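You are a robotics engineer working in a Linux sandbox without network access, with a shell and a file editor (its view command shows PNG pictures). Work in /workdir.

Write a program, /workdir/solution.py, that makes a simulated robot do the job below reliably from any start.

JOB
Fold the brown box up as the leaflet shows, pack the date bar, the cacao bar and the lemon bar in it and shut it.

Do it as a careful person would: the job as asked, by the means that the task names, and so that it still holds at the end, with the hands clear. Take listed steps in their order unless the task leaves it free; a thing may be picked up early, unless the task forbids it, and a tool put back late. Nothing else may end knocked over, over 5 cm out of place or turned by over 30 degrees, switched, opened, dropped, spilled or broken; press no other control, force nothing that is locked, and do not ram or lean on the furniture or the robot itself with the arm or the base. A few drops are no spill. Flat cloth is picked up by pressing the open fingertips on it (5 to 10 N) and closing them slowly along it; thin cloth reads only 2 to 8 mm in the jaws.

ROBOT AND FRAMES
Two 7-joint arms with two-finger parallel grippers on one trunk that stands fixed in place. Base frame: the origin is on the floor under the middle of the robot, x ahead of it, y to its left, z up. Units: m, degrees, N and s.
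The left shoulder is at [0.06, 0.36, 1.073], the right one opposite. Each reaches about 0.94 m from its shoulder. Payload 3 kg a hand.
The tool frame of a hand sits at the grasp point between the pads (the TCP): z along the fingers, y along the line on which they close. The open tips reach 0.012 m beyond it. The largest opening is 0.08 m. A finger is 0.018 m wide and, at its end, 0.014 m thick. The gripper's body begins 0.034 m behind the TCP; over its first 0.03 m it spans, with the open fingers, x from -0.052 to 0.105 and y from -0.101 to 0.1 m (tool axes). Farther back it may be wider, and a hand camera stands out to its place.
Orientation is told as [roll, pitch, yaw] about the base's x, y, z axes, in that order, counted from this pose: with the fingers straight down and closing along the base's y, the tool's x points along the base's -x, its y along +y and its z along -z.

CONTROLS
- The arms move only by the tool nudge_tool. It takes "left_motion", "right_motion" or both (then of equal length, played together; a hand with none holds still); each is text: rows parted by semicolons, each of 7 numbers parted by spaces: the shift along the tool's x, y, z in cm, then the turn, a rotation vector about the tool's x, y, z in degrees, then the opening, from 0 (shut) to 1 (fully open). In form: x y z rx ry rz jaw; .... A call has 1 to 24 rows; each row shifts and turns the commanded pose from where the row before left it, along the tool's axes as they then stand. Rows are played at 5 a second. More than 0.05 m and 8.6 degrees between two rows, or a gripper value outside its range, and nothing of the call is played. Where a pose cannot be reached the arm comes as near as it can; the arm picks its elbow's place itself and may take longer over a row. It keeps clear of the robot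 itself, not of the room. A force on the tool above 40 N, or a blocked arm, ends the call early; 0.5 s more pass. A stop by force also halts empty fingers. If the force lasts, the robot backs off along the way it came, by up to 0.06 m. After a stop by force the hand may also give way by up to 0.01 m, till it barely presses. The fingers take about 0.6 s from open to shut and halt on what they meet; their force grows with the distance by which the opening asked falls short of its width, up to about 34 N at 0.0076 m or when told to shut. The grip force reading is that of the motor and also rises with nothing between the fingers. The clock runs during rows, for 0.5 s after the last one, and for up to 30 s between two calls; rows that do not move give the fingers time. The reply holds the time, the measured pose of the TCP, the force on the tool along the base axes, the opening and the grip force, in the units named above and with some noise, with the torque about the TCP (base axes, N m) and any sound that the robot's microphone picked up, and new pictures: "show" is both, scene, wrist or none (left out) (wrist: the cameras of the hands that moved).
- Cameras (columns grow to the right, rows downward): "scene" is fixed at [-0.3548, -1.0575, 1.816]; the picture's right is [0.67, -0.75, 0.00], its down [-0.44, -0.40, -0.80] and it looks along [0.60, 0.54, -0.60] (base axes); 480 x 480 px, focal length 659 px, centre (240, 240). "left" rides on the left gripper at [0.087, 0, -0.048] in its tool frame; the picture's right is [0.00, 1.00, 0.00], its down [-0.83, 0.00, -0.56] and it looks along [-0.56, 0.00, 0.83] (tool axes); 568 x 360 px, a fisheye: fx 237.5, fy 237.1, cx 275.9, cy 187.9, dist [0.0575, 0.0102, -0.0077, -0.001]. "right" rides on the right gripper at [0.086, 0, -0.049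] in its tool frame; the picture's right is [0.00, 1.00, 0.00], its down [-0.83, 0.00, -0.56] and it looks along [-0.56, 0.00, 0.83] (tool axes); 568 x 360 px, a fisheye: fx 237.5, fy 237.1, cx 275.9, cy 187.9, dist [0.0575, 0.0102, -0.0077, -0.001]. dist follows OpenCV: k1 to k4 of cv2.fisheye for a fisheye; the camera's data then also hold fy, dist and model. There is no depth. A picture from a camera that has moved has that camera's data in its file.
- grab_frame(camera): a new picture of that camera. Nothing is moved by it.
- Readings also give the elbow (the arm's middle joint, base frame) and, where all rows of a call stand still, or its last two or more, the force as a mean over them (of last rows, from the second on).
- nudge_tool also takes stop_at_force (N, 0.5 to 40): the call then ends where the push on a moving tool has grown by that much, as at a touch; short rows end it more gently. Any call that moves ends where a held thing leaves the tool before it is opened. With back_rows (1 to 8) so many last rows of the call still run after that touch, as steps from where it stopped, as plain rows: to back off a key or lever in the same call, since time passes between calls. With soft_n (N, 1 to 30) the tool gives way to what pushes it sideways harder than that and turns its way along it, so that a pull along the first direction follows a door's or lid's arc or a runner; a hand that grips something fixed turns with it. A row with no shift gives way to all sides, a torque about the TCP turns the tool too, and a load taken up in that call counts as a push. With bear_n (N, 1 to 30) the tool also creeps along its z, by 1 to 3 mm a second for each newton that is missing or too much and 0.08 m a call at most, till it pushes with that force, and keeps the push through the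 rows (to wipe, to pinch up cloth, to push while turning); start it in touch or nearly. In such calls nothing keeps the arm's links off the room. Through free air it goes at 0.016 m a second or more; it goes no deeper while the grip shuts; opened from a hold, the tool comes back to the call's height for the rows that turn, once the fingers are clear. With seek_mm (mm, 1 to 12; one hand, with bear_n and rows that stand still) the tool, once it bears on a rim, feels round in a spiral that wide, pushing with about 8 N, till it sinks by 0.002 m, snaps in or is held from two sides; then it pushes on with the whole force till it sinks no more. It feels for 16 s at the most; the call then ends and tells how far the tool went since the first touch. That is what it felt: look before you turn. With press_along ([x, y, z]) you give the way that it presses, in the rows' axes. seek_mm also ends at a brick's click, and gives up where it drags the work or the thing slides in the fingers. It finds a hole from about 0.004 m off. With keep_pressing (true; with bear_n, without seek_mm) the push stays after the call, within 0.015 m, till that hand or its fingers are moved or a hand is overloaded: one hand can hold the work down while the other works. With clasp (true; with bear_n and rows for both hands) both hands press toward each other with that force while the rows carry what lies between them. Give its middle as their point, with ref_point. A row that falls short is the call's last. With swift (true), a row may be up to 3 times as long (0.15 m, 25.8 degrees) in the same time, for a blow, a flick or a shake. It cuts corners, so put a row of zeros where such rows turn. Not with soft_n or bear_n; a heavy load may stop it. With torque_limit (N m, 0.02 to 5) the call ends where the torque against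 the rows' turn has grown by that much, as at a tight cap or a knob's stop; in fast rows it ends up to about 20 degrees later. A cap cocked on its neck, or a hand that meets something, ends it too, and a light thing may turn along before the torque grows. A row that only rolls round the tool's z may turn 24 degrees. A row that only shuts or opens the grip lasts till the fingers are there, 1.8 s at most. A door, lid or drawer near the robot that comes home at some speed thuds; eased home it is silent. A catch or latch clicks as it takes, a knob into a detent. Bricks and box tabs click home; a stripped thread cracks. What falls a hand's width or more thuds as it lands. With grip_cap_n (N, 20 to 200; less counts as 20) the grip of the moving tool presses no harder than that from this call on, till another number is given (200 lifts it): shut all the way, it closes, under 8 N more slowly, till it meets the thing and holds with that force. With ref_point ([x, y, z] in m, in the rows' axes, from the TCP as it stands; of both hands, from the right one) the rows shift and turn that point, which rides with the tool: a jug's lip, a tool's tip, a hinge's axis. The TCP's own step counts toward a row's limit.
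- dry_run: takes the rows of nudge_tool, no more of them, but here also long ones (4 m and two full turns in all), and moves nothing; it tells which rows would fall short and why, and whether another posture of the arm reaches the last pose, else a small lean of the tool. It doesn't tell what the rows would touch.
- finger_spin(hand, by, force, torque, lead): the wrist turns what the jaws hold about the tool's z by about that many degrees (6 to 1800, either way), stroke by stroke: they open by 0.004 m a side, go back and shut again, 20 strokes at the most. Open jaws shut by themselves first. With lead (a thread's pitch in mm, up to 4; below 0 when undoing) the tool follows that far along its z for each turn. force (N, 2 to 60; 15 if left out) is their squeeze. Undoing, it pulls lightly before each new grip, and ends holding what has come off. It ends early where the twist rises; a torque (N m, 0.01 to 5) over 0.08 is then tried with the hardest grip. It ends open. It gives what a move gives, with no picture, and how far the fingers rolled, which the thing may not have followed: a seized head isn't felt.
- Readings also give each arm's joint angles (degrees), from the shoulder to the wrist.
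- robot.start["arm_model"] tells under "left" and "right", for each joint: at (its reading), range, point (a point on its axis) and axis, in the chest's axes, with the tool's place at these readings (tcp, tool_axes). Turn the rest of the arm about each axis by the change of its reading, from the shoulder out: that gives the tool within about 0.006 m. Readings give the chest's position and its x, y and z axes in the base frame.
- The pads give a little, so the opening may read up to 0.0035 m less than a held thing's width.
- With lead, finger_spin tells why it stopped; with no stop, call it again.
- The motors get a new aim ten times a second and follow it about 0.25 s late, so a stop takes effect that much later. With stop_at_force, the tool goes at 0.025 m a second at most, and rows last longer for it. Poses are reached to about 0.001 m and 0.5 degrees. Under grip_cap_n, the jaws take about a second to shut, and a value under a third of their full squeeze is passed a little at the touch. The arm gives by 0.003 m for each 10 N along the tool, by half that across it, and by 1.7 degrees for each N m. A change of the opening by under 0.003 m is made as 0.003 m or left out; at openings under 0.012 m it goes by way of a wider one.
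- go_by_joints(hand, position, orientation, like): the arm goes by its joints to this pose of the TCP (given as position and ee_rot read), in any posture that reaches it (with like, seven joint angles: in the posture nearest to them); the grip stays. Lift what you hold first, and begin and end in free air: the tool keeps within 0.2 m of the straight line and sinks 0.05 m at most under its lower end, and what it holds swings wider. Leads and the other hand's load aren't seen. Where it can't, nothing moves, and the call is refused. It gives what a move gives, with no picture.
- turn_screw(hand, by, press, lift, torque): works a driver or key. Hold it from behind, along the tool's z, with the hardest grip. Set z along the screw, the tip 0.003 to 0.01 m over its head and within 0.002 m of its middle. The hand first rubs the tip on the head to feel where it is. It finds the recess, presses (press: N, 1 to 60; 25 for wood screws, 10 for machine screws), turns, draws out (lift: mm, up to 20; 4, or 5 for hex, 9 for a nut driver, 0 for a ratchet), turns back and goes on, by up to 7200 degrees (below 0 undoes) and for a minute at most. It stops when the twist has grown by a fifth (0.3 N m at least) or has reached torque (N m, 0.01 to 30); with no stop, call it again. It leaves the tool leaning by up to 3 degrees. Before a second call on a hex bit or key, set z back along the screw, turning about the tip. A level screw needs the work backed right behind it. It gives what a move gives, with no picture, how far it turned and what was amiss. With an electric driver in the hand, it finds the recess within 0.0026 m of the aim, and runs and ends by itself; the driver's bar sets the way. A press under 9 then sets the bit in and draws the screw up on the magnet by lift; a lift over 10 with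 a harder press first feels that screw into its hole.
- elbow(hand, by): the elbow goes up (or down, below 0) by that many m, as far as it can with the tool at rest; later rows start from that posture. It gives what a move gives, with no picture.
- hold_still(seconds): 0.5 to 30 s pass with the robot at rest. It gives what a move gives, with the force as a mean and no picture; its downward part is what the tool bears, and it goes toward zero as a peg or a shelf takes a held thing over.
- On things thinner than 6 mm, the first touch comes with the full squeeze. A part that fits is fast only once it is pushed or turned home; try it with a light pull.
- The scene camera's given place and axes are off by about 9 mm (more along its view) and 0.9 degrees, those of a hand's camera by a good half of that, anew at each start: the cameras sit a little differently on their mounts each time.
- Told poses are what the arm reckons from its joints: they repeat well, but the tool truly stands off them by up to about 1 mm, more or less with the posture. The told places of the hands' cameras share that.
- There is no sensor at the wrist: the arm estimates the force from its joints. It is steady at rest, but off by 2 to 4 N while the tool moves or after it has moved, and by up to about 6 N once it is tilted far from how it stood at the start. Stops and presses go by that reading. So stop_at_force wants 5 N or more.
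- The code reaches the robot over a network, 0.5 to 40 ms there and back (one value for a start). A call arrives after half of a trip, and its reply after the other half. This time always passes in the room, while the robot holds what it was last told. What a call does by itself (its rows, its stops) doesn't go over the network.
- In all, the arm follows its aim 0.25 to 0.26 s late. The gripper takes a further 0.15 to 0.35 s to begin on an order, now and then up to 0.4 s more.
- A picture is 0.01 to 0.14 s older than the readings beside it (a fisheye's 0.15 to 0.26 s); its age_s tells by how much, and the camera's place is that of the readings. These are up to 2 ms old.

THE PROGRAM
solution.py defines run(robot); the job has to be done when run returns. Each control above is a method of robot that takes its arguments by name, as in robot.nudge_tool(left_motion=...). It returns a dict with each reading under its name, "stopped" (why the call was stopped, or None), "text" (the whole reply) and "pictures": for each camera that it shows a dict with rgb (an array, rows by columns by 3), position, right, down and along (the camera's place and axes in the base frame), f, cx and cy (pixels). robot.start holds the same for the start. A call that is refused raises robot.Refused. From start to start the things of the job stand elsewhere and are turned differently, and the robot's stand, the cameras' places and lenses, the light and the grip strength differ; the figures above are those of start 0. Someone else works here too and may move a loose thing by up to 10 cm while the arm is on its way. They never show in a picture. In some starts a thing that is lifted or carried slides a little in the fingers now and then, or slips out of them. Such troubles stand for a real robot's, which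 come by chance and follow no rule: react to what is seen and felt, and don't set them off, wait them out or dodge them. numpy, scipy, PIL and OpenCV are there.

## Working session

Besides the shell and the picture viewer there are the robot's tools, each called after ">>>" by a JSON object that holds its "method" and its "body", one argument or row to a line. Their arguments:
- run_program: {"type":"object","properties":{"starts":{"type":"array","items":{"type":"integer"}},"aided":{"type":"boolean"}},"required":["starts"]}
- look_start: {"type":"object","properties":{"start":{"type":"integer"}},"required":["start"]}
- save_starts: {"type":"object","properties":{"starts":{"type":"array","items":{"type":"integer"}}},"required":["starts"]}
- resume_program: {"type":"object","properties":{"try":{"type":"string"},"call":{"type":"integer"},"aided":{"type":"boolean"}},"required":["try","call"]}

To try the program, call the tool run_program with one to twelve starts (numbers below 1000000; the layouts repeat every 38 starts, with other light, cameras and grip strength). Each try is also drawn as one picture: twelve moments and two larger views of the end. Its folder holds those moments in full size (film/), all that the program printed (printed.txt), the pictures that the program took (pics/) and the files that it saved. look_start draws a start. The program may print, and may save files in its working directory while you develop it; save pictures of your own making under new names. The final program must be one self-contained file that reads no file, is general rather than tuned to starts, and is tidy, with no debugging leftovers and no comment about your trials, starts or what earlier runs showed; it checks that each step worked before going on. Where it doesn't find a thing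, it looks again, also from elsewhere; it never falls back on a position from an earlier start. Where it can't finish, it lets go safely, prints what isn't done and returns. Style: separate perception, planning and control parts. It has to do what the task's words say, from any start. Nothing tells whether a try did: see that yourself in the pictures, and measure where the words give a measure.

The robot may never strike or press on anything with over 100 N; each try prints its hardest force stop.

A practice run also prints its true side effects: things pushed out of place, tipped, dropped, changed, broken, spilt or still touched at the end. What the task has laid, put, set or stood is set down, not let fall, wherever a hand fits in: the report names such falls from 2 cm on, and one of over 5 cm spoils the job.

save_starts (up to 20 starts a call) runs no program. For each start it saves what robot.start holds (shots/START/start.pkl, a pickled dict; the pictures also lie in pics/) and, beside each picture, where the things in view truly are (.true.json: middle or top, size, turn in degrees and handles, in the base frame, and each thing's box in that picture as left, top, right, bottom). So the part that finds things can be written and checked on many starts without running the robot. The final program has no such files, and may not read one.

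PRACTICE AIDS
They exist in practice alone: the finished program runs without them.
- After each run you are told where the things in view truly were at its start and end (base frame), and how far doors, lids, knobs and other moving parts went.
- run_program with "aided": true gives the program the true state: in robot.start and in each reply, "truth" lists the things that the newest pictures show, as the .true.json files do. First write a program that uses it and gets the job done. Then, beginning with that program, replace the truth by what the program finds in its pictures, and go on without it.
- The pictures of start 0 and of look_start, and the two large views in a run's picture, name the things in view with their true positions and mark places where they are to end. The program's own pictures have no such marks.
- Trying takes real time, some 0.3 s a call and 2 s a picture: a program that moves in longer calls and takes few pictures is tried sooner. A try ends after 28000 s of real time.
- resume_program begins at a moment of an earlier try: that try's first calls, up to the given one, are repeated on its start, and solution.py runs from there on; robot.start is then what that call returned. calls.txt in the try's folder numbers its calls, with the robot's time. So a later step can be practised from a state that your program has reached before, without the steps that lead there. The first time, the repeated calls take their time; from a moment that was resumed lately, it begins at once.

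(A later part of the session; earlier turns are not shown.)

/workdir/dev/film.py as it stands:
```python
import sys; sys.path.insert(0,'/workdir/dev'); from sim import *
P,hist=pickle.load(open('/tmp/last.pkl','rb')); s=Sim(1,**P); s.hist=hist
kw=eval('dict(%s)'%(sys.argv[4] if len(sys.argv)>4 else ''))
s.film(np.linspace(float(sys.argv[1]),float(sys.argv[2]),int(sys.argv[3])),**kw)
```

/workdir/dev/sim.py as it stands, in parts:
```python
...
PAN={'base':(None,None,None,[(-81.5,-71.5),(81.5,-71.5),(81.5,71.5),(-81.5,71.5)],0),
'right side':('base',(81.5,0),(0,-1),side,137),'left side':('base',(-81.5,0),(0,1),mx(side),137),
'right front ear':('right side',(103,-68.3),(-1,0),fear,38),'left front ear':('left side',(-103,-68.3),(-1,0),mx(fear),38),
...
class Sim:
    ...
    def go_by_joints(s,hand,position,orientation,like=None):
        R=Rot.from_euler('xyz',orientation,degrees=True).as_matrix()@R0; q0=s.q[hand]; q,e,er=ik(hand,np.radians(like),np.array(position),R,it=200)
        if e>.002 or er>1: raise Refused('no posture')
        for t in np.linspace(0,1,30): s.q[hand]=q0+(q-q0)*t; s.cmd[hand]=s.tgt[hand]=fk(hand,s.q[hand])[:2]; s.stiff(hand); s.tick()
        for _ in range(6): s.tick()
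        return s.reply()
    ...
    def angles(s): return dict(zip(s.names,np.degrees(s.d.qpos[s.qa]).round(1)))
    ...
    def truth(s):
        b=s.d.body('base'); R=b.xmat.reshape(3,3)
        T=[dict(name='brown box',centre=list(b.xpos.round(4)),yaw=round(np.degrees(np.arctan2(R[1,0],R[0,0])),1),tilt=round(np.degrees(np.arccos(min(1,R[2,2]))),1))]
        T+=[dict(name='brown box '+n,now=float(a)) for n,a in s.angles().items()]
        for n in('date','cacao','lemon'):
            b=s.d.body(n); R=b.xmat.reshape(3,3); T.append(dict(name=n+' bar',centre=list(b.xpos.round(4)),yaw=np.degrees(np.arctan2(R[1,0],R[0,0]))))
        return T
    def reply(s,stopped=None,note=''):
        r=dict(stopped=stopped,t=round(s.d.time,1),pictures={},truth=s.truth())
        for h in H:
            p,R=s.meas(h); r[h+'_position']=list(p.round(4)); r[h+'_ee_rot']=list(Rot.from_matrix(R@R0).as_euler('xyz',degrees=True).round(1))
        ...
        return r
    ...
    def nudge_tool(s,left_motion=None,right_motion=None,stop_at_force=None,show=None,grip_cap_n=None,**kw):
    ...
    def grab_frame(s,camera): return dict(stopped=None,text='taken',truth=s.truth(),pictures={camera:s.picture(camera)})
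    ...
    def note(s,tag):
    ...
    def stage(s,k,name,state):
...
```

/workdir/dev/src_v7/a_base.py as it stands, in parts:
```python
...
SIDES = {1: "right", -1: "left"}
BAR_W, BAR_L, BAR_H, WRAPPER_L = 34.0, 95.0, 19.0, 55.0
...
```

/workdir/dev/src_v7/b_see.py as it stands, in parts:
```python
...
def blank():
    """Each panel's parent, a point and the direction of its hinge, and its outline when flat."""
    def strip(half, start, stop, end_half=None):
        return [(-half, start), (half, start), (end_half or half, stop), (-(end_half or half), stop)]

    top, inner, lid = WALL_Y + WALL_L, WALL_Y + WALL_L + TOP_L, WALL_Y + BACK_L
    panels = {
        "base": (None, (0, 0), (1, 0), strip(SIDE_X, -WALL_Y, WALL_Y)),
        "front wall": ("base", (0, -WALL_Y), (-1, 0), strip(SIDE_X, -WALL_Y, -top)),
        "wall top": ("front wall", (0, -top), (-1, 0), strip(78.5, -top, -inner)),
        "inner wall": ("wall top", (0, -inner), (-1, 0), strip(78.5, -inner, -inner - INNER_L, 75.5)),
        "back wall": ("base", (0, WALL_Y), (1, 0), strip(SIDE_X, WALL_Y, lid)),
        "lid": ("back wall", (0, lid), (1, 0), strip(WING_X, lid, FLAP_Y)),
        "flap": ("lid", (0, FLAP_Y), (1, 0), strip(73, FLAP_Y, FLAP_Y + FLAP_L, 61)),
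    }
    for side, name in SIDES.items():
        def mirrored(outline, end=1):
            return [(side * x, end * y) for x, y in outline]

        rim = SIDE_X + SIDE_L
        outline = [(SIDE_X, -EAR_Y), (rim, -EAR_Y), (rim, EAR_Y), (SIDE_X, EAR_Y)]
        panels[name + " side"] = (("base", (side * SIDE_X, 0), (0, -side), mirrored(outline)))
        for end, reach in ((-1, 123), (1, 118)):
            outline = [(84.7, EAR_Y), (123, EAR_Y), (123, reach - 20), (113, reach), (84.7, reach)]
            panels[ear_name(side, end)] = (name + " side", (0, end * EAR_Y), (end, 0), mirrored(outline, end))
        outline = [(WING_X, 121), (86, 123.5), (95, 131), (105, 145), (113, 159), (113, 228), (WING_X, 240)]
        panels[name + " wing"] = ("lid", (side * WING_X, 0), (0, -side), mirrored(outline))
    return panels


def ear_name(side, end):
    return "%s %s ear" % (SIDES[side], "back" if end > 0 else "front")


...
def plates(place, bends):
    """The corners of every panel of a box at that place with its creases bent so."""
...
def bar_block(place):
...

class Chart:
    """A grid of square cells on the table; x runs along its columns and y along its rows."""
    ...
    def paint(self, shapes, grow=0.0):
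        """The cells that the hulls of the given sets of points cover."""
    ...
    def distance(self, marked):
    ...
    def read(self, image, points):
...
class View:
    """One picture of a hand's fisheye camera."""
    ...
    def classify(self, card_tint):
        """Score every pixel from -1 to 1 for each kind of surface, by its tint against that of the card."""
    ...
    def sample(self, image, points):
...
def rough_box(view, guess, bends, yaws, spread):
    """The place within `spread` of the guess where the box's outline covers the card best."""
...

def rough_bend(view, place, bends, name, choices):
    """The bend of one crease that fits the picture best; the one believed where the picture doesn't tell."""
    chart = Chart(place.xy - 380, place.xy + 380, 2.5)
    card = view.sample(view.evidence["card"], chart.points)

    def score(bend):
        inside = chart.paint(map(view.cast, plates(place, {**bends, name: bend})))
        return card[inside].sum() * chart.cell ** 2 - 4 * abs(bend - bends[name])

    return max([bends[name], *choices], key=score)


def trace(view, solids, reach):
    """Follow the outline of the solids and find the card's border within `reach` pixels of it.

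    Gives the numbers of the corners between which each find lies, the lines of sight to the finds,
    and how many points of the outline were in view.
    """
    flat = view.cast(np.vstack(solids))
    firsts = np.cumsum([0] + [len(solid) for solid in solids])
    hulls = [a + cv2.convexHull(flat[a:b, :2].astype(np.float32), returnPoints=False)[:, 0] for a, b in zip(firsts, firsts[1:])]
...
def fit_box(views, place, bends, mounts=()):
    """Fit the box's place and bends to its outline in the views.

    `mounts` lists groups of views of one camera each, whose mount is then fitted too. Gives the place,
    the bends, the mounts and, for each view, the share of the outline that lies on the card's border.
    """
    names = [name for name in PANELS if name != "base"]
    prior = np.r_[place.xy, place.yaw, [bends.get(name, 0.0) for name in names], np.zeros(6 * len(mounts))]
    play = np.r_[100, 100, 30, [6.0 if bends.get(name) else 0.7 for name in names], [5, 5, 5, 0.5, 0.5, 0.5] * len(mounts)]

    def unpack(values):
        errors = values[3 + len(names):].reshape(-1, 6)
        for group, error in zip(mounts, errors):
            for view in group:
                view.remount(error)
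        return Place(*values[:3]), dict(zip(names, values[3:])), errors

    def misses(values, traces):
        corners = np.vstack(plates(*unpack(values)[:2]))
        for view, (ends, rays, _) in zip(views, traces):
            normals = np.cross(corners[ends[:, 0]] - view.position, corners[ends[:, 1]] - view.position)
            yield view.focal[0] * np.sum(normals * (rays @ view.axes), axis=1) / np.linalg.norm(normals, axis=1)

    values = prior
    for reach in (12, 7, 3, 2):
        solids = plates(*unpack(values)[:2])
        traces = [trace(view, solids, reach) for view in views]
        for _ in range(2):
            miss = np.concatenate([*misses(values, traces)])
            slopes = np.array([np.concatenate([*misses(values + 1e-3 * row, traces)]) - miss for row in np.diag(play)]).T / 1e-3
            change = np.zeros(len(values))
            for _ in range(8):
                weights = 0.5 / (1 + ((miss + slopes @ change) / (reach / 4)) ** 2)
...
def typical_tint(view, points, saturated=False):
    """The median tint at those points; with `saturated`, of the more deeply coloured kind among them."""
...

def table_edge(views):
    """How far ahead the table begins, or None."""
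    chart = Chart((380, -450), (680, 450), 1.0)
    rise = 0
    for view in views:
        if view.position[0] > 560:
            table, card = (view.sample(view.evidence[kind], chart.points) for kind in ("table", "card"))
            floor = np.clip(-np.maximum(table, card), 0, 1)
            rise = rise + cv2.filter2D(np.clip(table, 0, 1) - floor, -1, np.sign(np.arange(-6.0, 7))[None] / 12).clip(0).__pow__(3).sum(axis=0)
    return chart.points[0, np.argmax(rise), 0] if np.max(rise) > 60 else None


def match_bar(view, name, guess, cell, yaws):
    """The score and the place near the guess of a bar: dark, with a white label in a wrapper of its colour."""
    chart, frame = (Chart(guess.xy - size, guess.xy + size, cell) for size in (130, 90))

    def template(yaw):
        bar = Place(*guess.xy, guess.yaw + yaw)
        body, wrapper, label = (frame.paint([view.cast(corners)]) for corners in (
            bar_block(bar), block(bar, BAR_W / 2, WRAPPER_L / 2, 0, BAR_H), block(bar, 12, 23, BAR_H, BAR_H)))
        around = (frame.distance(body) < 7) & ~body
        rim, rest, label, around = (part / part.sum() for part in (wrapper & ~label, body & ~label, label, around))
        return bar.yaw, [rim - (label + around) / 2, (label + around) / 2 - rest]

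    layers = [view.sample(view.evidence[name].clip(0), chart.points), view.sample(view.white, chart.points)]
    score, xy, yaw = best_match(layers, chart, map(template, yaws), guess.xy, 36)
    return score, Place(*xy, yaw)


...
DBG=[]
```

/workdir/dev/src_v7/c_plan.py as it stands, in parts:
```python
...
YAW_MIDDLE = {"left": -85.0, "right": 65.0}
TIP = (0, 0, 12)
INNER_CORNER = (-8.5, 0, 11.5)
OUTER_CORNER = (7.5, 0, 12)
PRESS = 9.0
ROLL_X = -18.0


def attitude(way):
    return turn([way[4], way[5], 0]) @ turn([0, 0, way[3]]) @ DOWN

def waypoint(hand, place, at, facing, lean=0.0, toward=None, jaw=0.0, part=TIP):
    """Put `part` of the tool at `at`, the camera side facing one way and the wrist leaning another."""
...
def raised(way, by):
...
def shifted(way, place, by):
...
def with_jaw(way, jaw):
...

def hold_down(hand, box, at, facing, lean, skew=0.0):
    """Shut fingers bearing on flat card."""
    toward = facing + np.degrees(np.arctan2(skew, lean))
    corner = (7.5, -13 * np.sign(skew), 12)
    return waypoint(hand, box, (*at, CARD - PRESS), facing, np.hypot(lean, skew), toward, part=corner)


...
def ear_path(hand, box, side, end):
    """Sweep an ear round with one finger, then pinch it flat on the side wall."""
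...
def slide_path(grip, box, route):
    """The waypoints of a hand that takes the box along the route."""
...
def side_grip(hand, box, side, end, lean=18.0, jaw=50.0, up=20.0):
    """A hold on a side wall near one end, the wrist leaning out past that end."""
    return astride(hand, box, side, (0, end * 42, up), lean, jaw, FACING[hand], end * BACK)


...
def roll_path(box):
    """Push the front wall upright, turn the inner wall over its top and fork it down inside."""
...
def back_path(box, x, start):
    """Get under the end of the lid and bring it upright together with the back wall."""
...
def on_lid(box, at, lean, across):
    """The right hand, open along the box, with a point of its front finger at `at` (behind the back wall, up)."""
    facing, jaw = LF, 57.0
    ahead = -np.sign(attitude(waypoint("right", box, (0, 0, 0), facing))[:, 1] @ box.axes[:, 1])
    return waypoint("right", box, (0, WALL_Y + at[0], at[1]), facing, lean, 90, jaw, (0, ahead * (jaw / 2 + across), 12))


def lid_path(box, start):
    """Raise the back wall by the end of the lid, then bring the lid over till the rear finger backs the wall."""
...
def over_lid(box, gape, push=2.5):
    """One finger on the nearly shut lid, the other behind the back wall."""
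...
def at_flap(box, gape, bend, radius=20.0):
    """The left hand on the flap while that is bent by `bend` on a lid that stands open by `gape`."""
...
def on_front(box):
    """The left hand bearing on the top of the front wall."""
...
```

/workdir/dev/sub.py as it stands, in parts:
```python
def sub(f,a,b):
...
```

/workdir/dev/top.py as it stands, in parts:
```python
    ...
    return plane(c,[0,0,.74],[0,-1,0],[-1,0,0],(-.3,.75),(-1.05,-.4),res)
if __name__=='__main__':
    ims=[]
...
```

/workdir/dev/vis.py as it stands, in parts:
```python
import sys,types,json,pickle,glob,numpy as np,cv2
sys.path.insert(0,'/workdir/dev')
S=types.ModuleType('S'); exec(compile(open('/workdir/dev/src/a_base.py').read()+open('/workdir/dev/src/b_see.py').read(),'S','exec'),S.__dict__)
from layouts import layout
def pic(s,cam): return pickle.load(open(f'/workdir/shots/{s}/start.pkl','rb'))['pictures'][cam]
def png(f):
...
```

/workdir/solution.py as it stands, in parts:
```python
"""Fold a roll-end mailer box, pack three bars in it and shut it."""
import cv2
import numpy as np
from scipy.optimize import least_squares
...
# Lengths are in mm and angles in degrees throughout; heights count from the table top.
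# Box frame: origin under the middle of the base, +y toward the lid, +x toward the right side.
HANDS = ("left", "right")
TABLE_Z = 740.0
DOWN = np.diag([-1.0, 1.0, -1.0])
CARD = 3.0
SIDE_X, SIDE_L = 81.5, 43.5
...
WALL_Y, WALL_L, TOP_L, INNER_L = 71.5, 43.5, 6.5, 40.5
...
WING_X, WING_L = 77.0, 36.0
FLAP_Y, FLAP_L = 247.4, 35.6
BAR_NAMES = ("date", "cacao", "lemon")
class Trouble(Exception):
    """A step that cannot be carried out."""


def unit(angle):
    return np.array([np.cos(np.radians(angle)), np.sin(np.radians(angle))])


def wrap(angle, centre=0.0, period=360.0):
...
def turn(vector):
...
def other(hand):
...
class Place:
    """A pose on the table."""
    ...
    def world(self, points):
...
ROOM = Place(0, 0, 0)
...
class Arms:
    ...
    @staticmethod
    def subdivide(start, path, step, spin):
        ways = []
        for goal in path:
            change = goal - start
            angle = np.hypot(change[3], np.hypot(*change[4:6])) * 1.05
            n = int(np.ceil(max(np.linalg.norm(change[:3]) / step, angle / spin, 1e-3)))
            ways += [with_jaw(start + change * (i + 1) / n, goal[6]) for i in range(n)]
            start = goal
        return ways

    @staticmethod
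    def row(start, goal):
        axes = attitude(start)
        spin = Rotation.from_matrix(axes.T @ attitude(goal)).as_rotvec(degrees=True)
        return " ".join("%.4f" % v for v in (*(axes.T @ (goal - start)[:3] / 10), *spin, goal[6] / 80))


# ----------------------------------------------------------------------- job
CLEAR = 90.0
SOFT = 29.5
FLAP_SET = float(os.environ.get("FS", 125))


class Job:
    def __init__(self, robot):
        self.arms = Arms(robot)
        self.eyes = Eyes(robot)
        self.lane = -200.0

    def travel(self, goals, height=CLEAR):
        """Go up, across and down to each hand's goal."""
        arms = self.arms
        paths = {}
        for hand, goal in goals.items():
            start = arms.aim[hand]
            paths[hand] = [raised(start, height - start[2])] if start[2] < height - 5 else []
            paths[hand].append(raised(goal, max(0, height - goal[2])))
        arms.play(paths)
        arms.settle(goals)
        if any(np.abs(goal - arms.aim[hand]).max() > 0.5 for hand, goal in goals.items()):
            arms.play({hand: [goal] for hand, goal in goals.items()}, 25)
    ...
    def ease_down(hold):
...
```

```bash
cd /workdir; grep -l "drag" runs/02[4-9]*/printed.txt; for r in 024 025 027; do echo == $r; grep -v SEE runs/${r}_start1/printed.txt | cut -c1-170 | grep -i -B2 -A6 "BAR\|drag" | head -70; done
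```

```text
runs/026_start7/printed.txt
runs/026_start9/printed.txt
== 024
== 025
== 027
```

```bash
cd /workdir; for s in 7 9; do grep -v SEE runs/026_start$s/printed.txt | cut -c1-150 | head -19; done
```

```text
d 3
date (577.0, 57.0, 29.0 deg)
over      t 8.9 | l e(-1.5 0.9 -0.7) F(-1.5 -0.7 0.9) w0.0 g16 | r e(-0.2 0.5 0.2) F(-0.2 -1.1 -0.6) w80.0 g0
pressed   t 10.2 | l e(-0.7 0.1 2.4) F(-2.7 1.7 8.7) w0.0 g16 | r e(-0.5 0.3 0.1) F(-0.1 -1.0 -0.5) w80.0 g0
dragged   t 11.5 | l e(-0.3 1.2 2.3) F(-0.5 3.0 7.8) w0.0 g16 | r e(-0.5 0.3 0.1) F(1.9 -0.8 1.3) w80.0 g0
     BAR date [0.578, 0.028, 0.749] 29.0 0 [0.034, 0.095, 0.019]
cacao (733.0, 74.0, -79.0 deg)
over      t 18.9 | l e(-0.3 0.5 0.2) F(0.4 -0.9 -1.9) w0.0 g16 | r e(-0.3 0.1 0.3) F(0.1 -0.9 -0.5) w80.0 g0
pressed   t 20.2 | l e(0.6 0.2 2.9) F(-1.7 1.4 6.2) w0.0 g15 | r e(-0.4 0.1 0.4) F(0.0 -1.0 -0.5) w80.0 g0
dragged   t 21.6 | l e(0.9 1.2 2.6) F(-0.6 2.1 5.1) w0.0 g16 | r e(-0.4 0.1 0.4) F(0.4 -1.2 -1.1) w80.0 g0
     BAR cacao [0.733, 0.046, 0.749] -79.0 0 [0.034, 0.095, 0.019]
lemon (852.0, 159.0, 53.0 deg)
  > left hand out of reach, approached as far as the arm can: row 6 (row 6: the arm is stretched; short by 0.005 m and 0.0 degrees)
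  > left hand out of reach, approached as far as the arm can: row 1 (row 1: the arm is stretched; short by 0.009 m and 0.0 degrees)
  > left hand out of reach, approached as far as the arm can: row 2 (row 2: the arm is stretched; short by 0.008 m and 0.0 degrees)
over      t 26.2 | l e(0.0 0.0 0.0) F(-2.1 -1.0 0.7) w0.0 g15 | r e(-0.2 0.2 0.3) F(2.0 -0.1 -1.1) w80.0 g0
  > left hand out of reach, approached as far as the arm can: row 7 (row 7: the arm is stretched; short by 0.004 m and 0.0 degrees)
Traceback (most recent call last):
d 7
date (617.0, 122.0, 123.0 deg)
over      t 8.9 | l e(0.1 -0.1 0.4) F(0.2 -1.7 0.5) w0.0 g19 | r e(0.0 0.4 0.1) F(-0.8 1.0 2.3) w80.0 g0
pressed   t 10.6 | l e(0.8 0.2 5.2) F(-2.6 0.0 12.1) w0.0 g19 | r e(-0.4 0.2 0.2) F(1.0 -0.2 1.9) w80.0 g0
dragged   t 11.9 | l e(1.9 -0.1 5.3) F(-0.5 0.5 11.5) w0.0 g18 | r e(-0.4 0.2 0.3) F(1.0 -0.8 1.6) w80.0 g0
     BAR date [0.618, 0.092, 0.749] 123.0 0 [0.034, 0.095, 0.019]
cacao (859.0, 130.0, 46.0 deg)
  > left hand out of reach, approached as far as the arm can: row 9 (row 9: the arm is stretched; short by 0.037 m and 0.0 degrees)
  > left hand out of reach, approached as far as the arm can: row 1 (row 1: the arm is stretched; short by 0.018 m and 0.0 degrees)
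  > left hand out of reach, approached as far as the arm can: row 2 (row 2: the arm is stretched; short by 0.01 m and 0.0 degrees)
over      t 17.6 | l e(0.0 0.0 0.0) F(0.7 -0.7 -1.1) w0.0 g18 | r e(-0.1 0.2 0.1) F(3.0 -0.1 2.5) w80.0 g0
  > left hand out of reach, approached as far as the arm can: row 4 (row 4: the arm is stretched; short by 0.004 m and 0.0 degrees)
Traceback (most recent call last):
  File "solution.py", line 579, in run
    arms.play({"left": [raised(p, -v)] * 3}, 3); report(job, "pressed")
```

```bash
cd /workdir/dev; cat > t.py <<'E'
from sub import sub
import re
sub('a_base','import cv2\n','import re\n\nimport cv2\n')
sub('a_base','''    """A step that cannot be carried out."""
''','''    """A step that cannot be carried out."""


class Halt(Trouble):
    """A motion that had to be broken off."""
''')
s=open('src/b_see.py').read()
a=s.index('def rough_bend'); b=s.index('def trace')
s=s[:a]+'''def best_shape(view, place, shapes):
    """The set of bends that covers the card best; the first one where the picture hardly tells."""
    chart = Chart(place.xy - 380, place.xy + 380, 2.0)
    card = view.sample(view.evidence["card"], chart.points)
    areas = [card[chart.paint(map(view.cast, plates(place, bends)))].sum() * chart.cell ** 2 for bends in shapes]
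    areas[0] += 150
    debug("areas", np.round(np.array(areas) - areas[0])) #dbg
    return shapes[np.argmax(areas)]


'''+s[b:]
s=s.replace('[5, 5, 5, 0.5, 0.5, 0.5]','[4, 4, 7, 0.5, 0.5, 0.5]').replace('for reach in (12, 7, 3, 2):','for reach in (16, 9, 5, 3, 2) if mounts else (12, 7, 3, 2):')
a=s.index('def table_edge'); b=s.index('def match_bar')
s=s[:a]+'''def table_edge(views):
    """How far ahead the table begins, or None."""
    chart = Chart((380, -450), (680, 450), 1.0)
    votes = 0
    for view in views:
        table, card = (view.sample(view.evidence[kind], chart.points) for kind in ("table", "card"))
        floor = np.clip(-np.maximum(table, card), 0, 1)
        rise = cv2.filter2D(table.clip(0) - floor, -1, np.sign(np.arange(-6.0, 7))[None] / 12)
        votes = votes + np.sum(rise.clip(0) ** 3, axis=0)
    debug("edge votes", votes.max().round()) #dbg
    return chart.points[0, votes.argmax(), 0] if votes.max() > 60 else None


'''+s[b:]
s=re.sub(r'        DBG.append.*\n','        debug("bar", name, round(float(score), 2), round(float(shares[name]), 3), whole, place) #dbg\n',s).replace('DBG=[]\n','').replace('DBG=[]','')
s=s.rstrip()+'''


def bare_table(view, chart):
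    """The cells where the view shows plain table top."""
    grey = cv2.GaussianBlur(view.white, (0, 0), 0.8)
    sharp = np.hypot(*np.gradient(grey)) > 0.035
    plain = (view.evidence["table"] > 0) & (cv2.dilate(sharp.astype(np.uint8), np.ones((3, 3))) == 0)
    return view.sample(plain.astype(np.float32), chart.points) > 0.5


class Scene:
    """What the cameras have told of the table so far."""

    def __init__(self):
        self.mounts = {hand: np.zeros(6) for hand in HANDS}
        self.tints = {}
        self.box = None
        self.bends = {}
        self.fitted = {}
        self.edge = None
        self.bars = {}
        self.chart = Chart((400, -450), (1100, 450), 3.0)
        self.clutter = None

    def view(self, hand, picture):
        view = View(picture, self.mounts[hand])
        if hand in self.tints:
            view.classify(self.tints[hand])
        return view

    def find_blank(self, view):
        """Find the flat box in a view of the right hand, taking it for the deepest colour on the table ahead."""
        ahead = view.position[:2] + (230, 0)
        self.tints["right"] = typical_tint(view, Chart(ahead - (120, 200), ahead + (130, 200), 5).points, saturated=True)
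        view.classify(self.tints["right"])
        self.box = Place(*ahead, 0)
        return self.find_box(view, near=False)

    def calibrate(self, views):
        """Fit both cameras' colours and mounts to views of the flat box, and find the table's edge."""
        card = self.box.world(Chart((-60, -130), (60, 220), 5).points)
        for hand, group in views.items():
            self.tints[hand] = np.median([typical_tint(view, card) for view in group], axis=0)
            for view in group:
                view.classify(self.tints[hand])
        groups = [views[hand] for hand in HANDS]
        box, _, mounts, shares = fit_box(sum(groups, []), self.box, {}, groups)
        self.edge = table_edge(views["right"])
        debug("CAL", np.round(shares, 2), np.round(mounts, 1).tolist(), box, self.edge) #dbg
        if min(shares) < 0.6 or self.edge is None:
            return False
        self.box, self.mounts = box, dict(zip(HANDS, mounts))
        return True

    def find_box(self, view, outcomes=({},), near=True):
        """Find the box, and which of the outcomes (changes to its bends) has come about."""
        shapes = [{**self.bends, **outcome} for outcome in outcomes]
        searches = [(np.arange(-30, 31, 5), 130)] * near + [(np.arange(-180, 180, 6), 260)]
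        for turns, spread in searches:
            for shape in shapes:
                place = rough_box(view, self.box, shape, self.box.yaw + turns, spread)
                place = rough_box(view, place, shape, place.yaw + np.arange(-4, 5, 2), 25)
                place = fit_box([view], place, shape)[0]
                bends = best_shape(view, place, shapes)
                place, fitted, _, (share,) = fit_box([view], place, bends)
                debug("share %.2f" % share) #dbg
                if share > 0.6:
                    self.box, self.bends, self.fitted = place, bends, fitted
                    return True
        return False

    def shows(self, outcome):
        return all(self.bends.get(name) == bend for name, bend in outcome.items())

    def find_bar(self, views, name):
        for view in views:
            place = find_bar(view, name, self.edge)
            if place is not None:
                self.bars[name] = place
                return True
        return False

    def chart_clutter(self, views):
        """Mark all that none of the views shows to be bare table, a bar or the box."""
        chart = self.chart
        free = chart.points[..., 0] < self.edge + 12
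        for view in views:
            known = [bar_block(bar) for bar in self.bars.values()] + plates(self.box, self.bends)
            free |= bare_table(view, chart) | chart.paint(map(view.cast, known), 10)
        self.clutter = cv2.morphologyEx((~free).astype(np.uint8), cv2.MORPH_OPEN, np.ones((2, 2)))


'''
open('src/b_see.py','w').write(s)

s=open('src/c_plan.py').read()
s=re.sub(r'import os; LF.*\n','',s).replace('facing, jaw = LF, 57.0','facing, jaw = 0, 57.0').replace('end * BACK)','end * 12)')
s=s.replace('''TIP = (0, 0, 12)
''','''FACING = {"left": 270.0, "right": 90.0}
LEFT_SHOULDER = np.array([60.0, 360.0, 333.0])
TIP = (0, 0, 12)
CAMERA = (87, 0, -48)
''').replace('ROLL_X = -18.0\n','''ROLL_X = -18.0
BAR_OPEN, BAR_SHUT = 50.0, 29.5
BAR_LIFTS = (24.0, 52.5)
PORCH = (0, -170)
''')
s=s.replace('''def hold_down(''','''def subdivide(start, path, step, spin):
    """Waypoints through the path that lie no more than a step and a spin apart."""
    ways = []
    for goal in path:
        change = goal - start
        n = int(np.ceil(max(np.linalg.norm(change[:3]) / step, 1.05 * np.linalg.norm(change[3:6]) / spin, 1e-3)))
        ways += [with_jaw(start + change * (i + 1) / n, goal[6]) for i in range(n)]
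        start = goal
    return ways


def overlook(hand, at, facing, lean=22.0, height=290.0):
    """The hand's camera above a point; the more the wrist leans away from it, the more steeply it looks down."""
    return waypoint(hand, ROOM, (min(at[0], 630), at[1], height), facing, lean, facing + 180, 56, CAMERA)


def vantages(shift):
    """Three poses from which the left hand sees the table beside the box."""
    return [overlook("left", np.add(at, shift), facing, lean, 330)
            for at, facing, lean in (((570, 0), 195, 0), ((590, 150), 170, 0), ((630, 80), 180, -14))]


def nearest_bar(scene, up_to=np.inf):
    """How far to the right the bars reach that lie nearer than `up_to`."""
    corners = [bar_block(bar) for bar in scene.bars.values()]
    return min([points[:, 1].min() for points in corners if points[:, 0].min() < up_to], default=0.0)


def lane(scene):
    """The y at which the box can be worked on clear of the bars."""
    return min(-200.0, nearest_bar(scene) - 150)


def station(scene, name):
    """Where the box has to lie for a step, so that the panel in question overhangs the table's edge."""
    edge, y = scene.edge, lane(scene)
    yaw = 180 * round(scene.box.yaw / 180)
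    return {
        "side": Place(edge + 83, min(y, nearest_bar(scene) - (190 if yaw % 360 else 300)), yaw),
        "front": Place(min(edge + 6, 530), y, 270),
        "roll": Place(edge + 100, max(y + 10, -225), 165),
        "lid": Place(edge + 180, y, 90),
        "pack": Place(min(edge + 78, 603), min(-145, nearest_bar(scene, edge + 220) - 115), 163),
    }[name]


def hold_down(''')
s=s.rstrip()+'''


def hand_points(jaw):
    """Points on the hand that face the table, in the tool's axes."""
    fingers = [(x, side * (jaw / 2 + y), z) for side in SIDES for x in (-9, 0, 9)
               for y, z in ((0, 12), (7, 12), (14, 12), (20, -4), (26, -22))]
    body = [(side * x, y, z) for side in SIDES for y in range(-100, 101, 10) for x, z in ((18, -34), (31, -85))]
    camera = [(x, side * 17, -44) for side in SIDES for x in range(-55, 116, 10)]
    wrist = [(*55 * unit(angle), z) for angle in range(0, 360, 20) for z in (-100, -160)]
    return np.array(fingers + body + camera + wrist)


def within_reach(way, spare):
    """Whether the left arm can take this pose without stretching or twisting to its ends."""
    along = attitude(way)[:, 2]
    arm = way[:3] - 207 * along - LEFT_SHOULDER
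    across = arm - (arm @ along) * along
    twist = way[3] + 180 - np.degrees(np.arctan2(arm[1], arm[0]))
    return np.linalg.norm(arm - 88 * across / np.linalg.norm(across)) < 708 - spare and spare - 5 < twist < 275 - spare


class Relief:
    """How high things stand around one bar, each taken to be wider than it is by a margin."""

    def __init__(self, scene, name, margin):
        self.chart, self.margin = scene.chart, margin
        self.heights = 200.0 * (self.chart.distance(scene.clutter) < 6 + margin)
        bars = [bar_block(bar) for key, bar in scene.bars.items() if key != name]
        for solid in bars + plates(scene.box, scene.bends):
            self.heights = np.maximum(self.heights, self.chart.paint([solid], margin) * (solid[:, 2].max() + 1))

    def overlap(self, points):
        return np.sum(points[..., 2] < self.chart.read(self.heights, points))

    def admits(self, path):
        """Whether the left hand can go along the path, which keeps one attitude and opening."""
        points = hand_points(path[0][6]) @ attitude(path[0]).T
        return (all(within_reach(way, self.margin) for way in path)
                and not any(self.overlap(way[:3] + points) for way in [path[0], *subdivide(path[0], path[1:], 12, 8)]))


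def pick_path(relief, bar, box):
    """A grasp across the bar and a low way from there to the front of the box, or None."""
    for lift in BAR_LIFTS:
        for facing in wrap(bar.yaw + 90, 110, 180) + np.array([0, 180]):
            grasp = waypoint("left", ROOM, (*bar.xy, 5), facing, jaw=BAR_OPEN)
            porch = waypoint("left", ROOM, (*box.world(PORCH), 5 + lift), facing, jaw=BAR_OPEN)
            path = [grasp, raised(grasp, lift), porch]
            load = bar_points(bar) - grasp[:3]
            if relief.admits(path) and not any(relief.overlap(way[:3] + load) for way in subdivide(path[1], [porch], 12, 8)):
                return [grasp] + [with_jaw(way, BAR_SHUT) for way in path[1:]]
    return None


def bar_points(bar):
    return bar.world([(x, y, 0) for x in np.linspace(-BAR_W, BAR_W, 5) / 2 for y in np.linspace(-BAR_L, BAR_L, 11) / 2])


def pull_path(scene, name, margin):
    """A way to draw a bar by its top to the nearest spot where it can be grasped: (start, end, spot) or None."""
    bar, tight, wide = scene.bars[name], Relief(scene, name, margin), Relief(scene, name, margin + 8)
    presses = [waypoint("left", ROOM, (*bar.xy, BAR_H - 2.5), facing, lean, facing + toward, part=corner)
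               for lean in (10, 18, 26, 34)
               for toward, corner in ((0, OUTER_CORNER), (180, (-7.5, 0, 12)), (90, (0, -13, 12)), (270, (0, 13, 12)))
               for facing in range(-30, 270, 15)]
    presses = [press for press in presses if tight.admits([press, raised(press, 60)])]
    shifts = Chart((-300, -300), (300, 300), 15.0).points.reshape(-1, 3)
    points = bar_points(bar)
    for shift in shifts[np.argsort(np.linalg.norm(shifts, axis=1))[1:]]:
        spot = Place(*bar.xy + shift[:2], bar.yaw)
        if spot.xy[0] < scene.edge + 55 or wide.overlap(points + shift):
            continue
        rubs = max(tight.overlap(points + shift * share) for share in np.linspace(0, 1, 12)) > tight.overlap(points)
        if not rubs and pick_path(wide, spot, scene.box):
            for press in presses:
                if tight.admits([press, shifted(press, ROOM, shift)]):
                    return press, shifted(press, ROOM, shift), spot
    return None


def in_box(box, x, jaw, lift=0.0):
    """The left hand at the height at which it sets a bar on the box's floor."""
    return waypoint("left", box, (x, 2, CARD + 5.5 + lift), 270, jaw=jaw)


def berth(scene, name):
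    """Where across the box a bar lies, or None unless it lies lengthwise within it."""
    bar = scene.bars[name]
    x, y = scene.box.local(bar.xy)
    return x if abs(x) < 66 and abs(y) < 24 and abs(wrap(bar.yaw - scene.box.yaw, 0, 180)) < 15 else None


'''
open('src/c_plan.py','w').write(s)
E
python3 t.py
cat > src/d_ctrl.py <<'E'
# ------------------------------------------------------------------- control
class Arms:
    """Plays waypoints and keeps track of the commanded poses."""

    def __init__(self, robot):
        self.robot = robot
        self.reply = robot.start
        self.postures = {hand: robot.start[hand + "_joint angles"] for hand in HANDS}
        self.aim = {hand: self.measured(hand) for hand in HANDS}
        self.strayed = set()
        self.clicks = 0

    def measured(self, hand):
        axes = Rotation.from_euler("xyz", self.reply[hand + "_ee_rot"], degrees=True).as_matrix()
        swing = np.cross([0, 0, 1], axes[:, 2])
        swing *= np.degrees(np.arccos(min(1.0, axes[2, 2]))) / max(np.linalg.norm(swing), 1e-9)
        twist = turn(-swing) @ axes
        yaw = wrap(np.degrees(np.arctan2(twist[1, 0], twist[0, 0])), YAW_MIDDLE[hand])
        position = np.array(self.reply[hand + "_position"]) * 1000 - [0, 0, TABLE_Z]
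        return np.array([*position, yaw, *swing[:2], min(80.0, self.opening(hand))])

    def opening(self, hand):
        return self.reply[hand + "_opening"] * 1000

    def holds(self, hand, thinnest, thickest):
        return thinnest < self.opening(hand) < thickest and self.reply[hand + "_grip_force"] > 1.5

    def settle(self, hand):
        """Count on from where the hand truly is."""
        self.aim[hand] = with_jaw(self.measured(hand), self.aim[hand][6])

    def play(self, paths, step=40.0, spin=8.0, carrying=False, **options):
        """Move each hand through its waypoints, all starting together."""
        rows = {hand: subdivide(self.aim[hand], path, step, spin) for hand, path in paths.items()}
        count = max(map(len, rows.values()))
        rows = {hand: ways + ways[-1:] * (count - len(ways)) for hand, ways in rows.items()}
        for first in range(0, count, 24):
            text = self.nudge({hand: ways[first:first + 24] for hand, ways in rows.items()}, options)
            if self.reply["stopped"]:
                if carrying or "held thing" not in text:
                    raise Halt(self.reply["stopped"])
                # Card that gives in the jaws is reported as lost, so the rest is still played.
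                done = min(first + int(re.search(r"stopped in row (\d+)", text)[1]), count - 1)
                self.play({hand: ways[done:] for hand, ways in rows.items()}, step, spin, **options)
                return
        if self.strayed & set(paths):
            raise Halt("a pose is out of reach")

    def nudge(self, rows, options):
        motions = {hand + "_motion": ";".join(map(self.row, [self.aim[hand]] + ways, ways)) for hand, ways in rows.items()}
        try:
            self.reply = self.robot.nudge_tool(**motions, **options)
        except self.robot.Refused as refusal:
            raise Halt(str(refusal)) from refusal
        debug_reply(self) #dbg
        text = self.reply["text"]
        self.clicks += text.count("click")
        for hand, ways in rows.items():
            self.aim[hand] = ways[-1]
            if self.reply["stopped"]:
                self.settle(hand)
            miss = self.measured(hand) - self.aim[hand]
            self.strayed.discard(hand)
            if hand + " hand out of reach" in text and max(np.linalg.norm(miss[:3]), 2 * np.linalg.norm(miss[3:6])) > 8:
                self.strayed.add(hand)
        return text

    @staticmethod
    def row(start, goal):
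        axes = attitude(start)
        spin = Rotation.from_matrix(axes.T @ attitude(goal)).as_rotvec(degrees=True)
        return " ".join("%.4f" % v for v in (*(axes.T @ (goal - start)[:3] / 10), *spin, goal[6] / 80))

    def lower(self, hand, goal, slack):
        """Come down gently; a touch within `slack` of the goal counts as there."""
        try:
            self.play({hand: [goal]}, 10, stop_at_force=8)
        except Halt:
            if hand in self.strayed or self.aim[hand][2] > goal[2] + slack:
                raise

    def retreat(self, hand):
        """Open what is held and draw back along the fingers, whatever they meet."""
        start = self.aim[hand]
        if self.holds(hand, 1.2, 80):
            start = with_jaw(start, min(80, self.opening(hand) + 12))
        back = shifted(start, ROOM, -np.clip(110 - start[2], 0, 70) * attitude(start)[:, 2])
        for path in ([start] * 5, [back], [raised(back, max(0, 250 - back[2]))]):
            try:
                self.play({hand: path}, 20)
            except Halt:
                continue

    def unwind(self, hand, goal):
        """Go by the joints to a pose in free air, in a posture like the first one."""
        orientation = Rotation.from_matrix(attitude(goal) @ DOWN).as_euler("xyz", degrees=True)
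        position = (goal[:3] + [0, 0, TABLE_Z]) / 1000
        try:
            self.reply = self.robot.go_by_joints(hand=hand, position=position.tolist(), orientation=orientation.tolist(), like=list(self.postures[hand]))
        except self.robot.Refused as refusal:
            raise Trouble("the %s arm is stuck" % hand) from refusal
        self.strayed.discard(hand)
        self.settle(hand)


E
cat > src/e_job.py <<'E'
class Job:
    """The steps of the leaflet, each of them checked by a look and repeated where it hasn't worked."""

    def __init__(self, robot):
        self.robot = robot
        self.arms = Arms(robot)
        self.scene = Scene()

    def steps(self):
        return [
            ("finding the box and the bars", self.survey),
            ("folding up the first side", self.first_side),
            ("folding up the second side", self.second_side),
            ("turning in the ears", self.ears),
            ("raising the front wall", self.front_wall),
            ("rolling the front wall over the ears", self.roll),
            ("folding the lid's flap and wings", self.flap_and_wings),
            ("raising the back wall", self.back_wall),
            ("packing the bars", self.pack),
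            ("shutting the lid", self.shut),
        ]

    # Getting about

    def travel(self, hand, goal, height=90.0):
        """Go up, across and down to the goal, clear of the box."""
        arms, scene = self.arms, self.scene
        if scene.box is not None:
            height = max(height, np.vstack(plates(scene.box, scene.bends))[:, 2].max() + 35)
        start = arms.aim[hand]
        up = [raised(start, height - start[2])] if start[2] < height - 5 else []
        arms.play({hand: up + [raised(goal, max(0, height - goal[2]))]})
        arms.settle(hand)
        arms.play({hand: [goal] * 2}, 25)

    def aside(self, hand):
        way = self.arms.aim[hand]
        return np.r_[500, lane(self.scene) + (380 if hand == "left" else -340), 200, way[3], 0, 0, way[6]]

    def step_aside(self, hand):
        if np.linalg.norm((self.aside(hand) - self.arms.aim[hand])[:3]) > 10:
            self.safely(self.travel, hand, self.aside(hand))

    def safely(self, action, *arguments):
        """Carry out an action; if it is broken off, get both hands free."""
        try:
            action(*arguments)
        except Halt:
            debug_halt() #dbg
            self.let_go()

    def let_go(self):
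        arms = self.arms
        for hand in HANDS:
            strayed = hand in arms.strayed
            arms.retreat(hand)
            if strayed or hand in arms.strayed:
                arms.unwind(hand, np.r_[self.aside(hand)[:2], 260, 0, 0, 0, 0])
            arms.settle(hand)

    # Looking

    def view(self, hand, pose, height=90.0):
        self.safely(self.travel, hand, pose, height)
        return self.scene.view(hand, self.robot.grab_frame(camera=hand)["pictures"][hand])

    def look(self, outcomes=({},), along=70.0):
        """Look down on the box with the right hand; gives the view."""
        scene = self.scene
        self.step_aside("left")
        guess, elsewhere = scene.box, [Place(600, y, 180) for y in (-30, -230, 120)]
        for _ in range(6):
            view = self.view("right", overlook("right", guess.world((0, along)), wrap(guess.yaw, 225, 180)))
            if scene.find_box(view, outcomes):
                debug_look(self) #dbg
                if np.linalg.norm(scene.box.xy - guess.xy) < 40 and abs(wrap(scene.box.yaw - guess.yaw)) < 15:
                    return view
                guess = scene.box
            elif elsewhere:
                guess = elsewhere.pop(0)
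        raise Trouble("the box cannot be found")

    def survey(self):
        scene = self.scene
        view = scene.view("right", self.robot.start["pictures"]["right"])
        elsewhere = [(450, -150), (450, -330), (450, 30)]
        while not scene.find_blank(view):
            if not elsewhere:
                raise Trouble("the box cannot be found")
            self.step_aside("left")
            view = self.view("right", overlook("right", elsewhere.pop(0), 180, 0, 340))
        for _ in range(3):
            self.step_aside("left")
            centre = scene.box.world((0, 60))
            views = {"right": [self.view("right", overlook("right", centre + (0, y), facing)) for y, facing in ((90, 125), (0, 180), (-90, 260))]}
            self.step_aside("right")
            near = (590, max(centre[1] + 170, -40))
            views["left"] = [self.view("left", overlook("left", near, facing, 8, 320)) for facing in (205, 150)]
            if scene.calibrate(views):
                self.find_bars(BAR_NAMES)
                return
            self.look()
        raise Trouble("the cameras don't agree on where the box is")

    def find_bars(self, names):
        """Find the named bars, and chart what else stands on the table."""
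        self.step_aside("right")
        views = []
        for shift in ((0, 0), (0, 130), (-30, -80)):
            views += [self.view("left", pose, 190) for pose in vantages(shift)]
            names = [name for name in names if not self.scene.find_bar(views[-3:], name)]
            if not names:
                self.scene.chart_clutter(views)
                debug_bars(self) #dbg
                return
        raise Trouble("the %s bar cannot be found" % names[0])

    # Moving the box

    def bring(self, name):
        """Move the box to a station."""
        scene = self.scene
        goal = station(scene, name)
        for attempt in range(5):
            box, slack = scene.box, 6 + 2 * attempt
            goal = Place(*goal.xy, wrap(goal.yaw, box.yaw))
            if np.linalg.norm(goal.xy - box.xy) < slack and abs(goal.yaw - box.yaw) < slack / 2:
                return
            self.step_aside("left")
            standing = [side for side, wall in SIDES.items() if scene.bends.get(wall + " side", 0) > 50]
            self.safely(*((self.carry, goal, standing[0]) if standing else (self.drag, goal)))
            self.look()
        raise Trouble("the box cannot be moved")

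    def drag(self, goal):
        """Draw the flat box along under two fingertips, first away from the bars."""
        arms, box = self.arms, self.scene.box
        press = waypoint("right", ROOM, (*box.world((0, 30)), CARD - 5), 180, jaw=80)
        self.travel("right", raised(press, 18))
        arms.play({"right": [press]}, 4); report(self, "pressed")
        away = Place(0.7 * box.xy[0] + 0.3 * goal.xy[0], min(box.xy[1], goal.xy[1]), box.yaw)
        path = slide_path(press, box, [away, goal])
        self.scene.box = goal
        arms.play({"right": path}, 8); report(self, "dragged")
        arms.play({"right": [raised(path[-1], 15)]})

    def carry(self, goal, side):
        """Take the box by a side wall and slide it, turning it where it has most room."""
        arms, box = self.arms, self.scene.box
        grip = waypoint("right", box, (side * SIDE_X, 10, 20), 90, jaw=56)
        spin = goal.yaw - box.yaw
        grip[3] = wrap(grip[3] + spin / 2, YAW_MIDDLE["right"], 180) - spin / 2
        self.travel("right", grip)
        self.grip_wall("right", [with_jaw(grip, 0)] * 4)
        path = slide_path(with_jaw(grip, 0), box, [Place(*np.minimum(box.xy, goal.xy), box.yaw + spin / 2), goal])
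        self.scene.box = goal
        arms.play({"right": path}, carrying=True); report(self, "carried")
        free = with_jaw(path[-1], 50)
        arms.play({"right": [free] * 3 + [raised(free, 50)]})

    def grip_wall(self, hand, path):
        self.arms.play({hand: path}, 20); report(self, "gripped")
        if not self.arms.holds(hand, 1.2, 8):
            raise Halt("the wall is not in the jaws")

    def hold_wall(self, hand, side, end):
        """Hold the box by a side wall near one end."""
        box = self.scene.box
        grip = side_grip(hand, box, side, end)
        self.travel(hand, side_grip(hand, box, side, end, up=65))
        self.grip_wall(hand, [grip] * 2 + [with_jaw(grip, 0)] * 4)

    def release_wall(self, hand, side, end, lean=18.0, jaw=50.0):
        above = side_grip(hand, self.scene.box, side, end, lean, jaw, 70)
        self.arms.play({hand: [with_jaw(self.arms.aim[hand], jaw)] * 3 + [above]}, 25)

    # Folding

    def achieve(self, name, outcomes, action, *arguments):
        """Repeat an action at a station till the first of the outcomes is seen."""
        for _ in range(3):
            self.bring(name)
            self.safely(action, *arguments)
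            self.look(outcomes)
            if self.scene.shows(outcomes[0]):
                return
        raise Trouble("the card does not stay folded")

    def fold(self, worker, path, hold):
        """One hand holds the box down while the other takes a panel round."""
        arms, holder = self.arms, other(worker)
        enter, lift, over, leave = path
        goals = {worker: raised(enter[0], 10), holder: raised(hold, PRESS + 12)}
        for hand in ("right", "left"):
            self.travel(hand, goals[hand])
        arms.play({worker: enter, holder: ease_down(hold)}, 7); report(self, "entered")
        arms.play({worker: lift}, 10); report(self, "lifted")
        arms.play({worker: over}, 12); report(self, "over", worker)
        arms.play({worker: leave}, 25)
        arms.play({holder: [raised(hold, PRESS + 12)]})

    def first_side(self):
        side = 1 if self.scene.box.axes[0, 0] < 0 else -1

        def action():
            box, outward = self.scene.box, 90 - 90 * side
            path = fold_path("left", box, (side * SIDE_X, -35 * side), outward, SIDE_L, 139, 28)
            self.fold("left", path, hold_down("right", box, (-40 * side, 55 * side), outward + 115, 15))

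        self.achieve("side", outcomes_of(SIDES[side] + " side", 68, 30, 0), action)

    def second_side(self):
        side = -1 if "right side" in self.scene.bends else 1

        def action():
            box, worker = self.scene.box, SIDES[side]
            path = fold_path(worker, box, (side * SIDE_X, -46), 90 - 90 * side, SIDE_L, 139, 26)
            self.fold(worker, path, hold_down(other(worker), box, (-40 * side, 35), 90 + 90 * side, 6))

        self.achieve("front", outcomes_of(SIDES[side] + " side", 68, 30, 0), action)

    def ears(self):
        def action(side, end):
            arms, worker, holder = self.arms, SIDES[side], SIDES[-side]
            enter, sweep, pinch, leave = ear_path(worker, self.scene.box, side, end)
            if worker == "right":
                self.travel(worker, enter[0])
            self.hold_wall(holder, -side, -end)
            if worker == "left":
                self.travel(worker, enter[0])
            arms.play({worker: enter[1:]}, 20)
            arms.play({worker: sweep}, 10); report(self, "swept", "left")
            arms.play({worker: pinch}); report(self, "pinched", "left")
            arms.play({worker: leave}, 15)
            self.release_wall(holder, -side, -end)

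        for side, end in ((1, -1), (-1, 1), (1, 1), (-1, -1)):
            self.achieve("front", outcomes_of(ear_name(side, end), 92, 40, 0), action, side, end)

    def front_wall(self):
        def action():
            arms = self.arms
            enter, lift, over, leave = fold_path("left", self.scene.box, (-10, -WALL_Y), -90, WALL_L + TOP_L + INNER_L, 86, 30, -20)
            self.hold_wall("right", 1, 1)
            self.travel("left", raised(enter[0], 10))
            arms.play({"left": enter, "right": [raised(arms.aim["right"], -2)]}, 7); report(self, "entered", "left")
            arms.play({"left": lift}, 10); report(self, "lifted", "left")
            arms.play({"left": over}, 12); report(self, "over", "left")
            arms.play({"left": leave}, 25)
            self.release_wall("right", 1, 1)

        self.achieve("front", outcomes_of("front wall", 38, 0), action)

    def roll(self):
        def shape(front, top, inner, sides):
            return {"front wall": front, "wall top": top, "inner wall": inner, "right side": sides, "left side": sides}

        self.achieve("roll", [shape(89, 87, 92, 89.5), shape(52, 53, 2, 68), shape(40, 25, 0, 68), shape(38, 0, 0, 68)], self.roll_over)

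    def roll_over(self):
        """The left hand brings the wall over the ears while the right one sets the sides upright in turn."""
        arms, box = self.arms, self.scene.box
        enter, lift, over, down, pinch = roll_path(box)
        self.hold_wall("right", 1, 1)
        arms.play({"right": [side_grip("right", box, 1, 1, 0, 0, 17)]}, 3, 4); report(self, "upright", "left")
        self.travel("left", enter)
        arms.play({"left": lift}, 12); report(self, "lifted", "left")
        arms.play({"left": over[:-1]}, 10); report(self, "over", "left")
        behind = (0, 45, 10)
        for side, lean in ((-1, 22), (1, 6)):
            self.release_wall("right", -side, 1, 0, 30); report(self, "freed", "left")
            above, grip = (side_grip("right", box, side, 1, lean, 56, up) for up in (65, 20))
            arms.play({"right": [shifted(arms.aim["right"], box, behind), shifted(above, box, behind), above]})
            self.grip_wall("right", [grip] + [with_jaw(grip, 0)] * 4)
            arms.play({"right": [side_grip("right", box, side, 1, 0, 0, 18)]}, 3, 4); report(self, "upright", "left")
            if side < 0:
                arms.play({"left": over[-1:]}, 5); report(self, "over", "left")
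        self.release_wall("right", 1, 1, 0, 30); report(self, "freed", "left")
        arms.play({"right": [shifted(arms.aim["right"], box, behind), self.aside("right")]}, 30)
        arms.play({"left": down}, 5); report(self, "down", "left")
        self.lock_tabs(pinch)

    def lock_tabs(self, pinch):
        """Pinch the double wall and press it down till both tabs have clicked."""
        arms = self.arms
        free, seat = with_jaw(pinch, 30), waypoint("left", self.scene.box, (0, -WALL_Y + 4, 48), 0)
        arms.clicks = 0
        for attempt in range(3):
            if attempt:
                arms.play({"left": [raised(free, 55)] * 4 + [free]}, 10)
            arms.play({"left": [with_jaw(pinch, 22)] * 3 + [pinch] * 6}, grip_cap_n=20); report(self, "pinched", "left")
            arms.play({"left": [raised(pinch, -16 - attempt)] * 3}, 3); report(self, "sunk", "left")
            arms.play({"left": [pinch] + [free] * 3 + [raised(free, 55)]}, 20, grip_cap_n=200); report(self, "open", "left")
            arms.play({"left": [raised(seat, 14)] * 4 + [raised(seat, 3)]}, 20)
            arms.play({"left": [raised(seat, -15)] * 3}, 3); report(self, "seat", "left")
            arms.play({"left": [raised(seat, 14)]}, 10)
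            if arms.clicks >= 2:
                return

    def flap_and_wings(self):
        def flap():
            box = self.scene.box
            path = fold_path("left", box, (30, FLAP_Y), 90, FLAP_L, 125, 26, -14)
            self.fold("left", path, hold_down("right", box, (-30, 153), 270, 12, -18))

        def wing(side):
            box, worker = self.scene.box, SIDES[-side]
            path = fold_path(worker, box, (side * WING_X, 214), 90 - 90 * side, WING_L, 180, 25)
            self.fold(worker, path, hold_down(other(worker), box, (-50 * side, 160), 90 + 90 * side, 14))

        self.achieve("lid", outcomes_of("flap", 61, 0), flap)
        for side, name in SIDES.items():
            self.achieve("lid", outcomes_of(name + " wing", 89, 45, 0), wing, side)

    def back_wall(self):
        def action():
            box = self.scene.box
            enter, lift, leave = back_path(box, 45, -1.5)
            self.fold("right", (enter, lift[:6], lift[6:], leave), hold_down("left", box, (20, -35), 270, 0))

        self.achieve("pack", outcomes_of("back wall", 30, 0), action)

    # Packing

    def pack(self):
        """The first two bars go to the sides, which leaves room for the fingers around the third."""
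        scene = self.scene
        self.find_bars(BAR_NAMES)
        for count, (name, side) in enumerate(zip(BAR_NAMES, (1, -1, 0))):
            for _ in range(6):
                x = berth(scene, name)
                if x is not None and (x * side > 47 if side else abs(x) < 16):
                    break
                self.step_aside("right")
                if x is not None and x * side > 22:
                    self.safely(self.shove, side)
                else:
                    self.safely(self.fetch, name, side)
                if not scene.find_bar([self.look()], name):
                    self.find_bars(BAR_NAMES[count:])
                debug_bars(self) #dbg
            else:
                raise Trouble("the %s bar does not go in" % name)

    def fetch(self, name, side):
        arms = self.arms
        grasp, *carry = self.approach(name)
        arms.play({"left": [raised(grasp, 24)]}, 25)
        arms.lower("left", grasp, 3)
        arms.play({"left": [grasp] + [with_jaw(grasp, BAR_SHUT)] * 5}); report(self, "picked")
        if not arms.holds("left", BAR_SHUT - 1, BAR_W + 4):
            raise Halt("the bar is not in the jaws")
        box = self.scene.box
        over = in_box(box, 28 * side, BAR_SHUT, BAR_LIFTS[1] - CARD - 0.5)
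        porch = np.r_[carry[-1][:3], over[3:]]
        try:
            arms.play({"left": carry + [porch, np.r_[porch[:2], over[2:]], over]}, 20, carrying=True); report(self, "over")
            arms.lower("left", in_box(box, 28 * side, BAR_SHUT), 8)
        except Halt:
            self.put_back(porch, grasp[2])
            raise
        free = with_jaw(arms.aim["left"], 40)
        arms.play({"left": [free] * 5 + [raised(free, 25), raised(free, 55)]}, 15); report(self, "placed")
        if side:
            self.shove(side)

    def put_back(self, porch, height):
        """Set a bar that is still held down in front of the box."""
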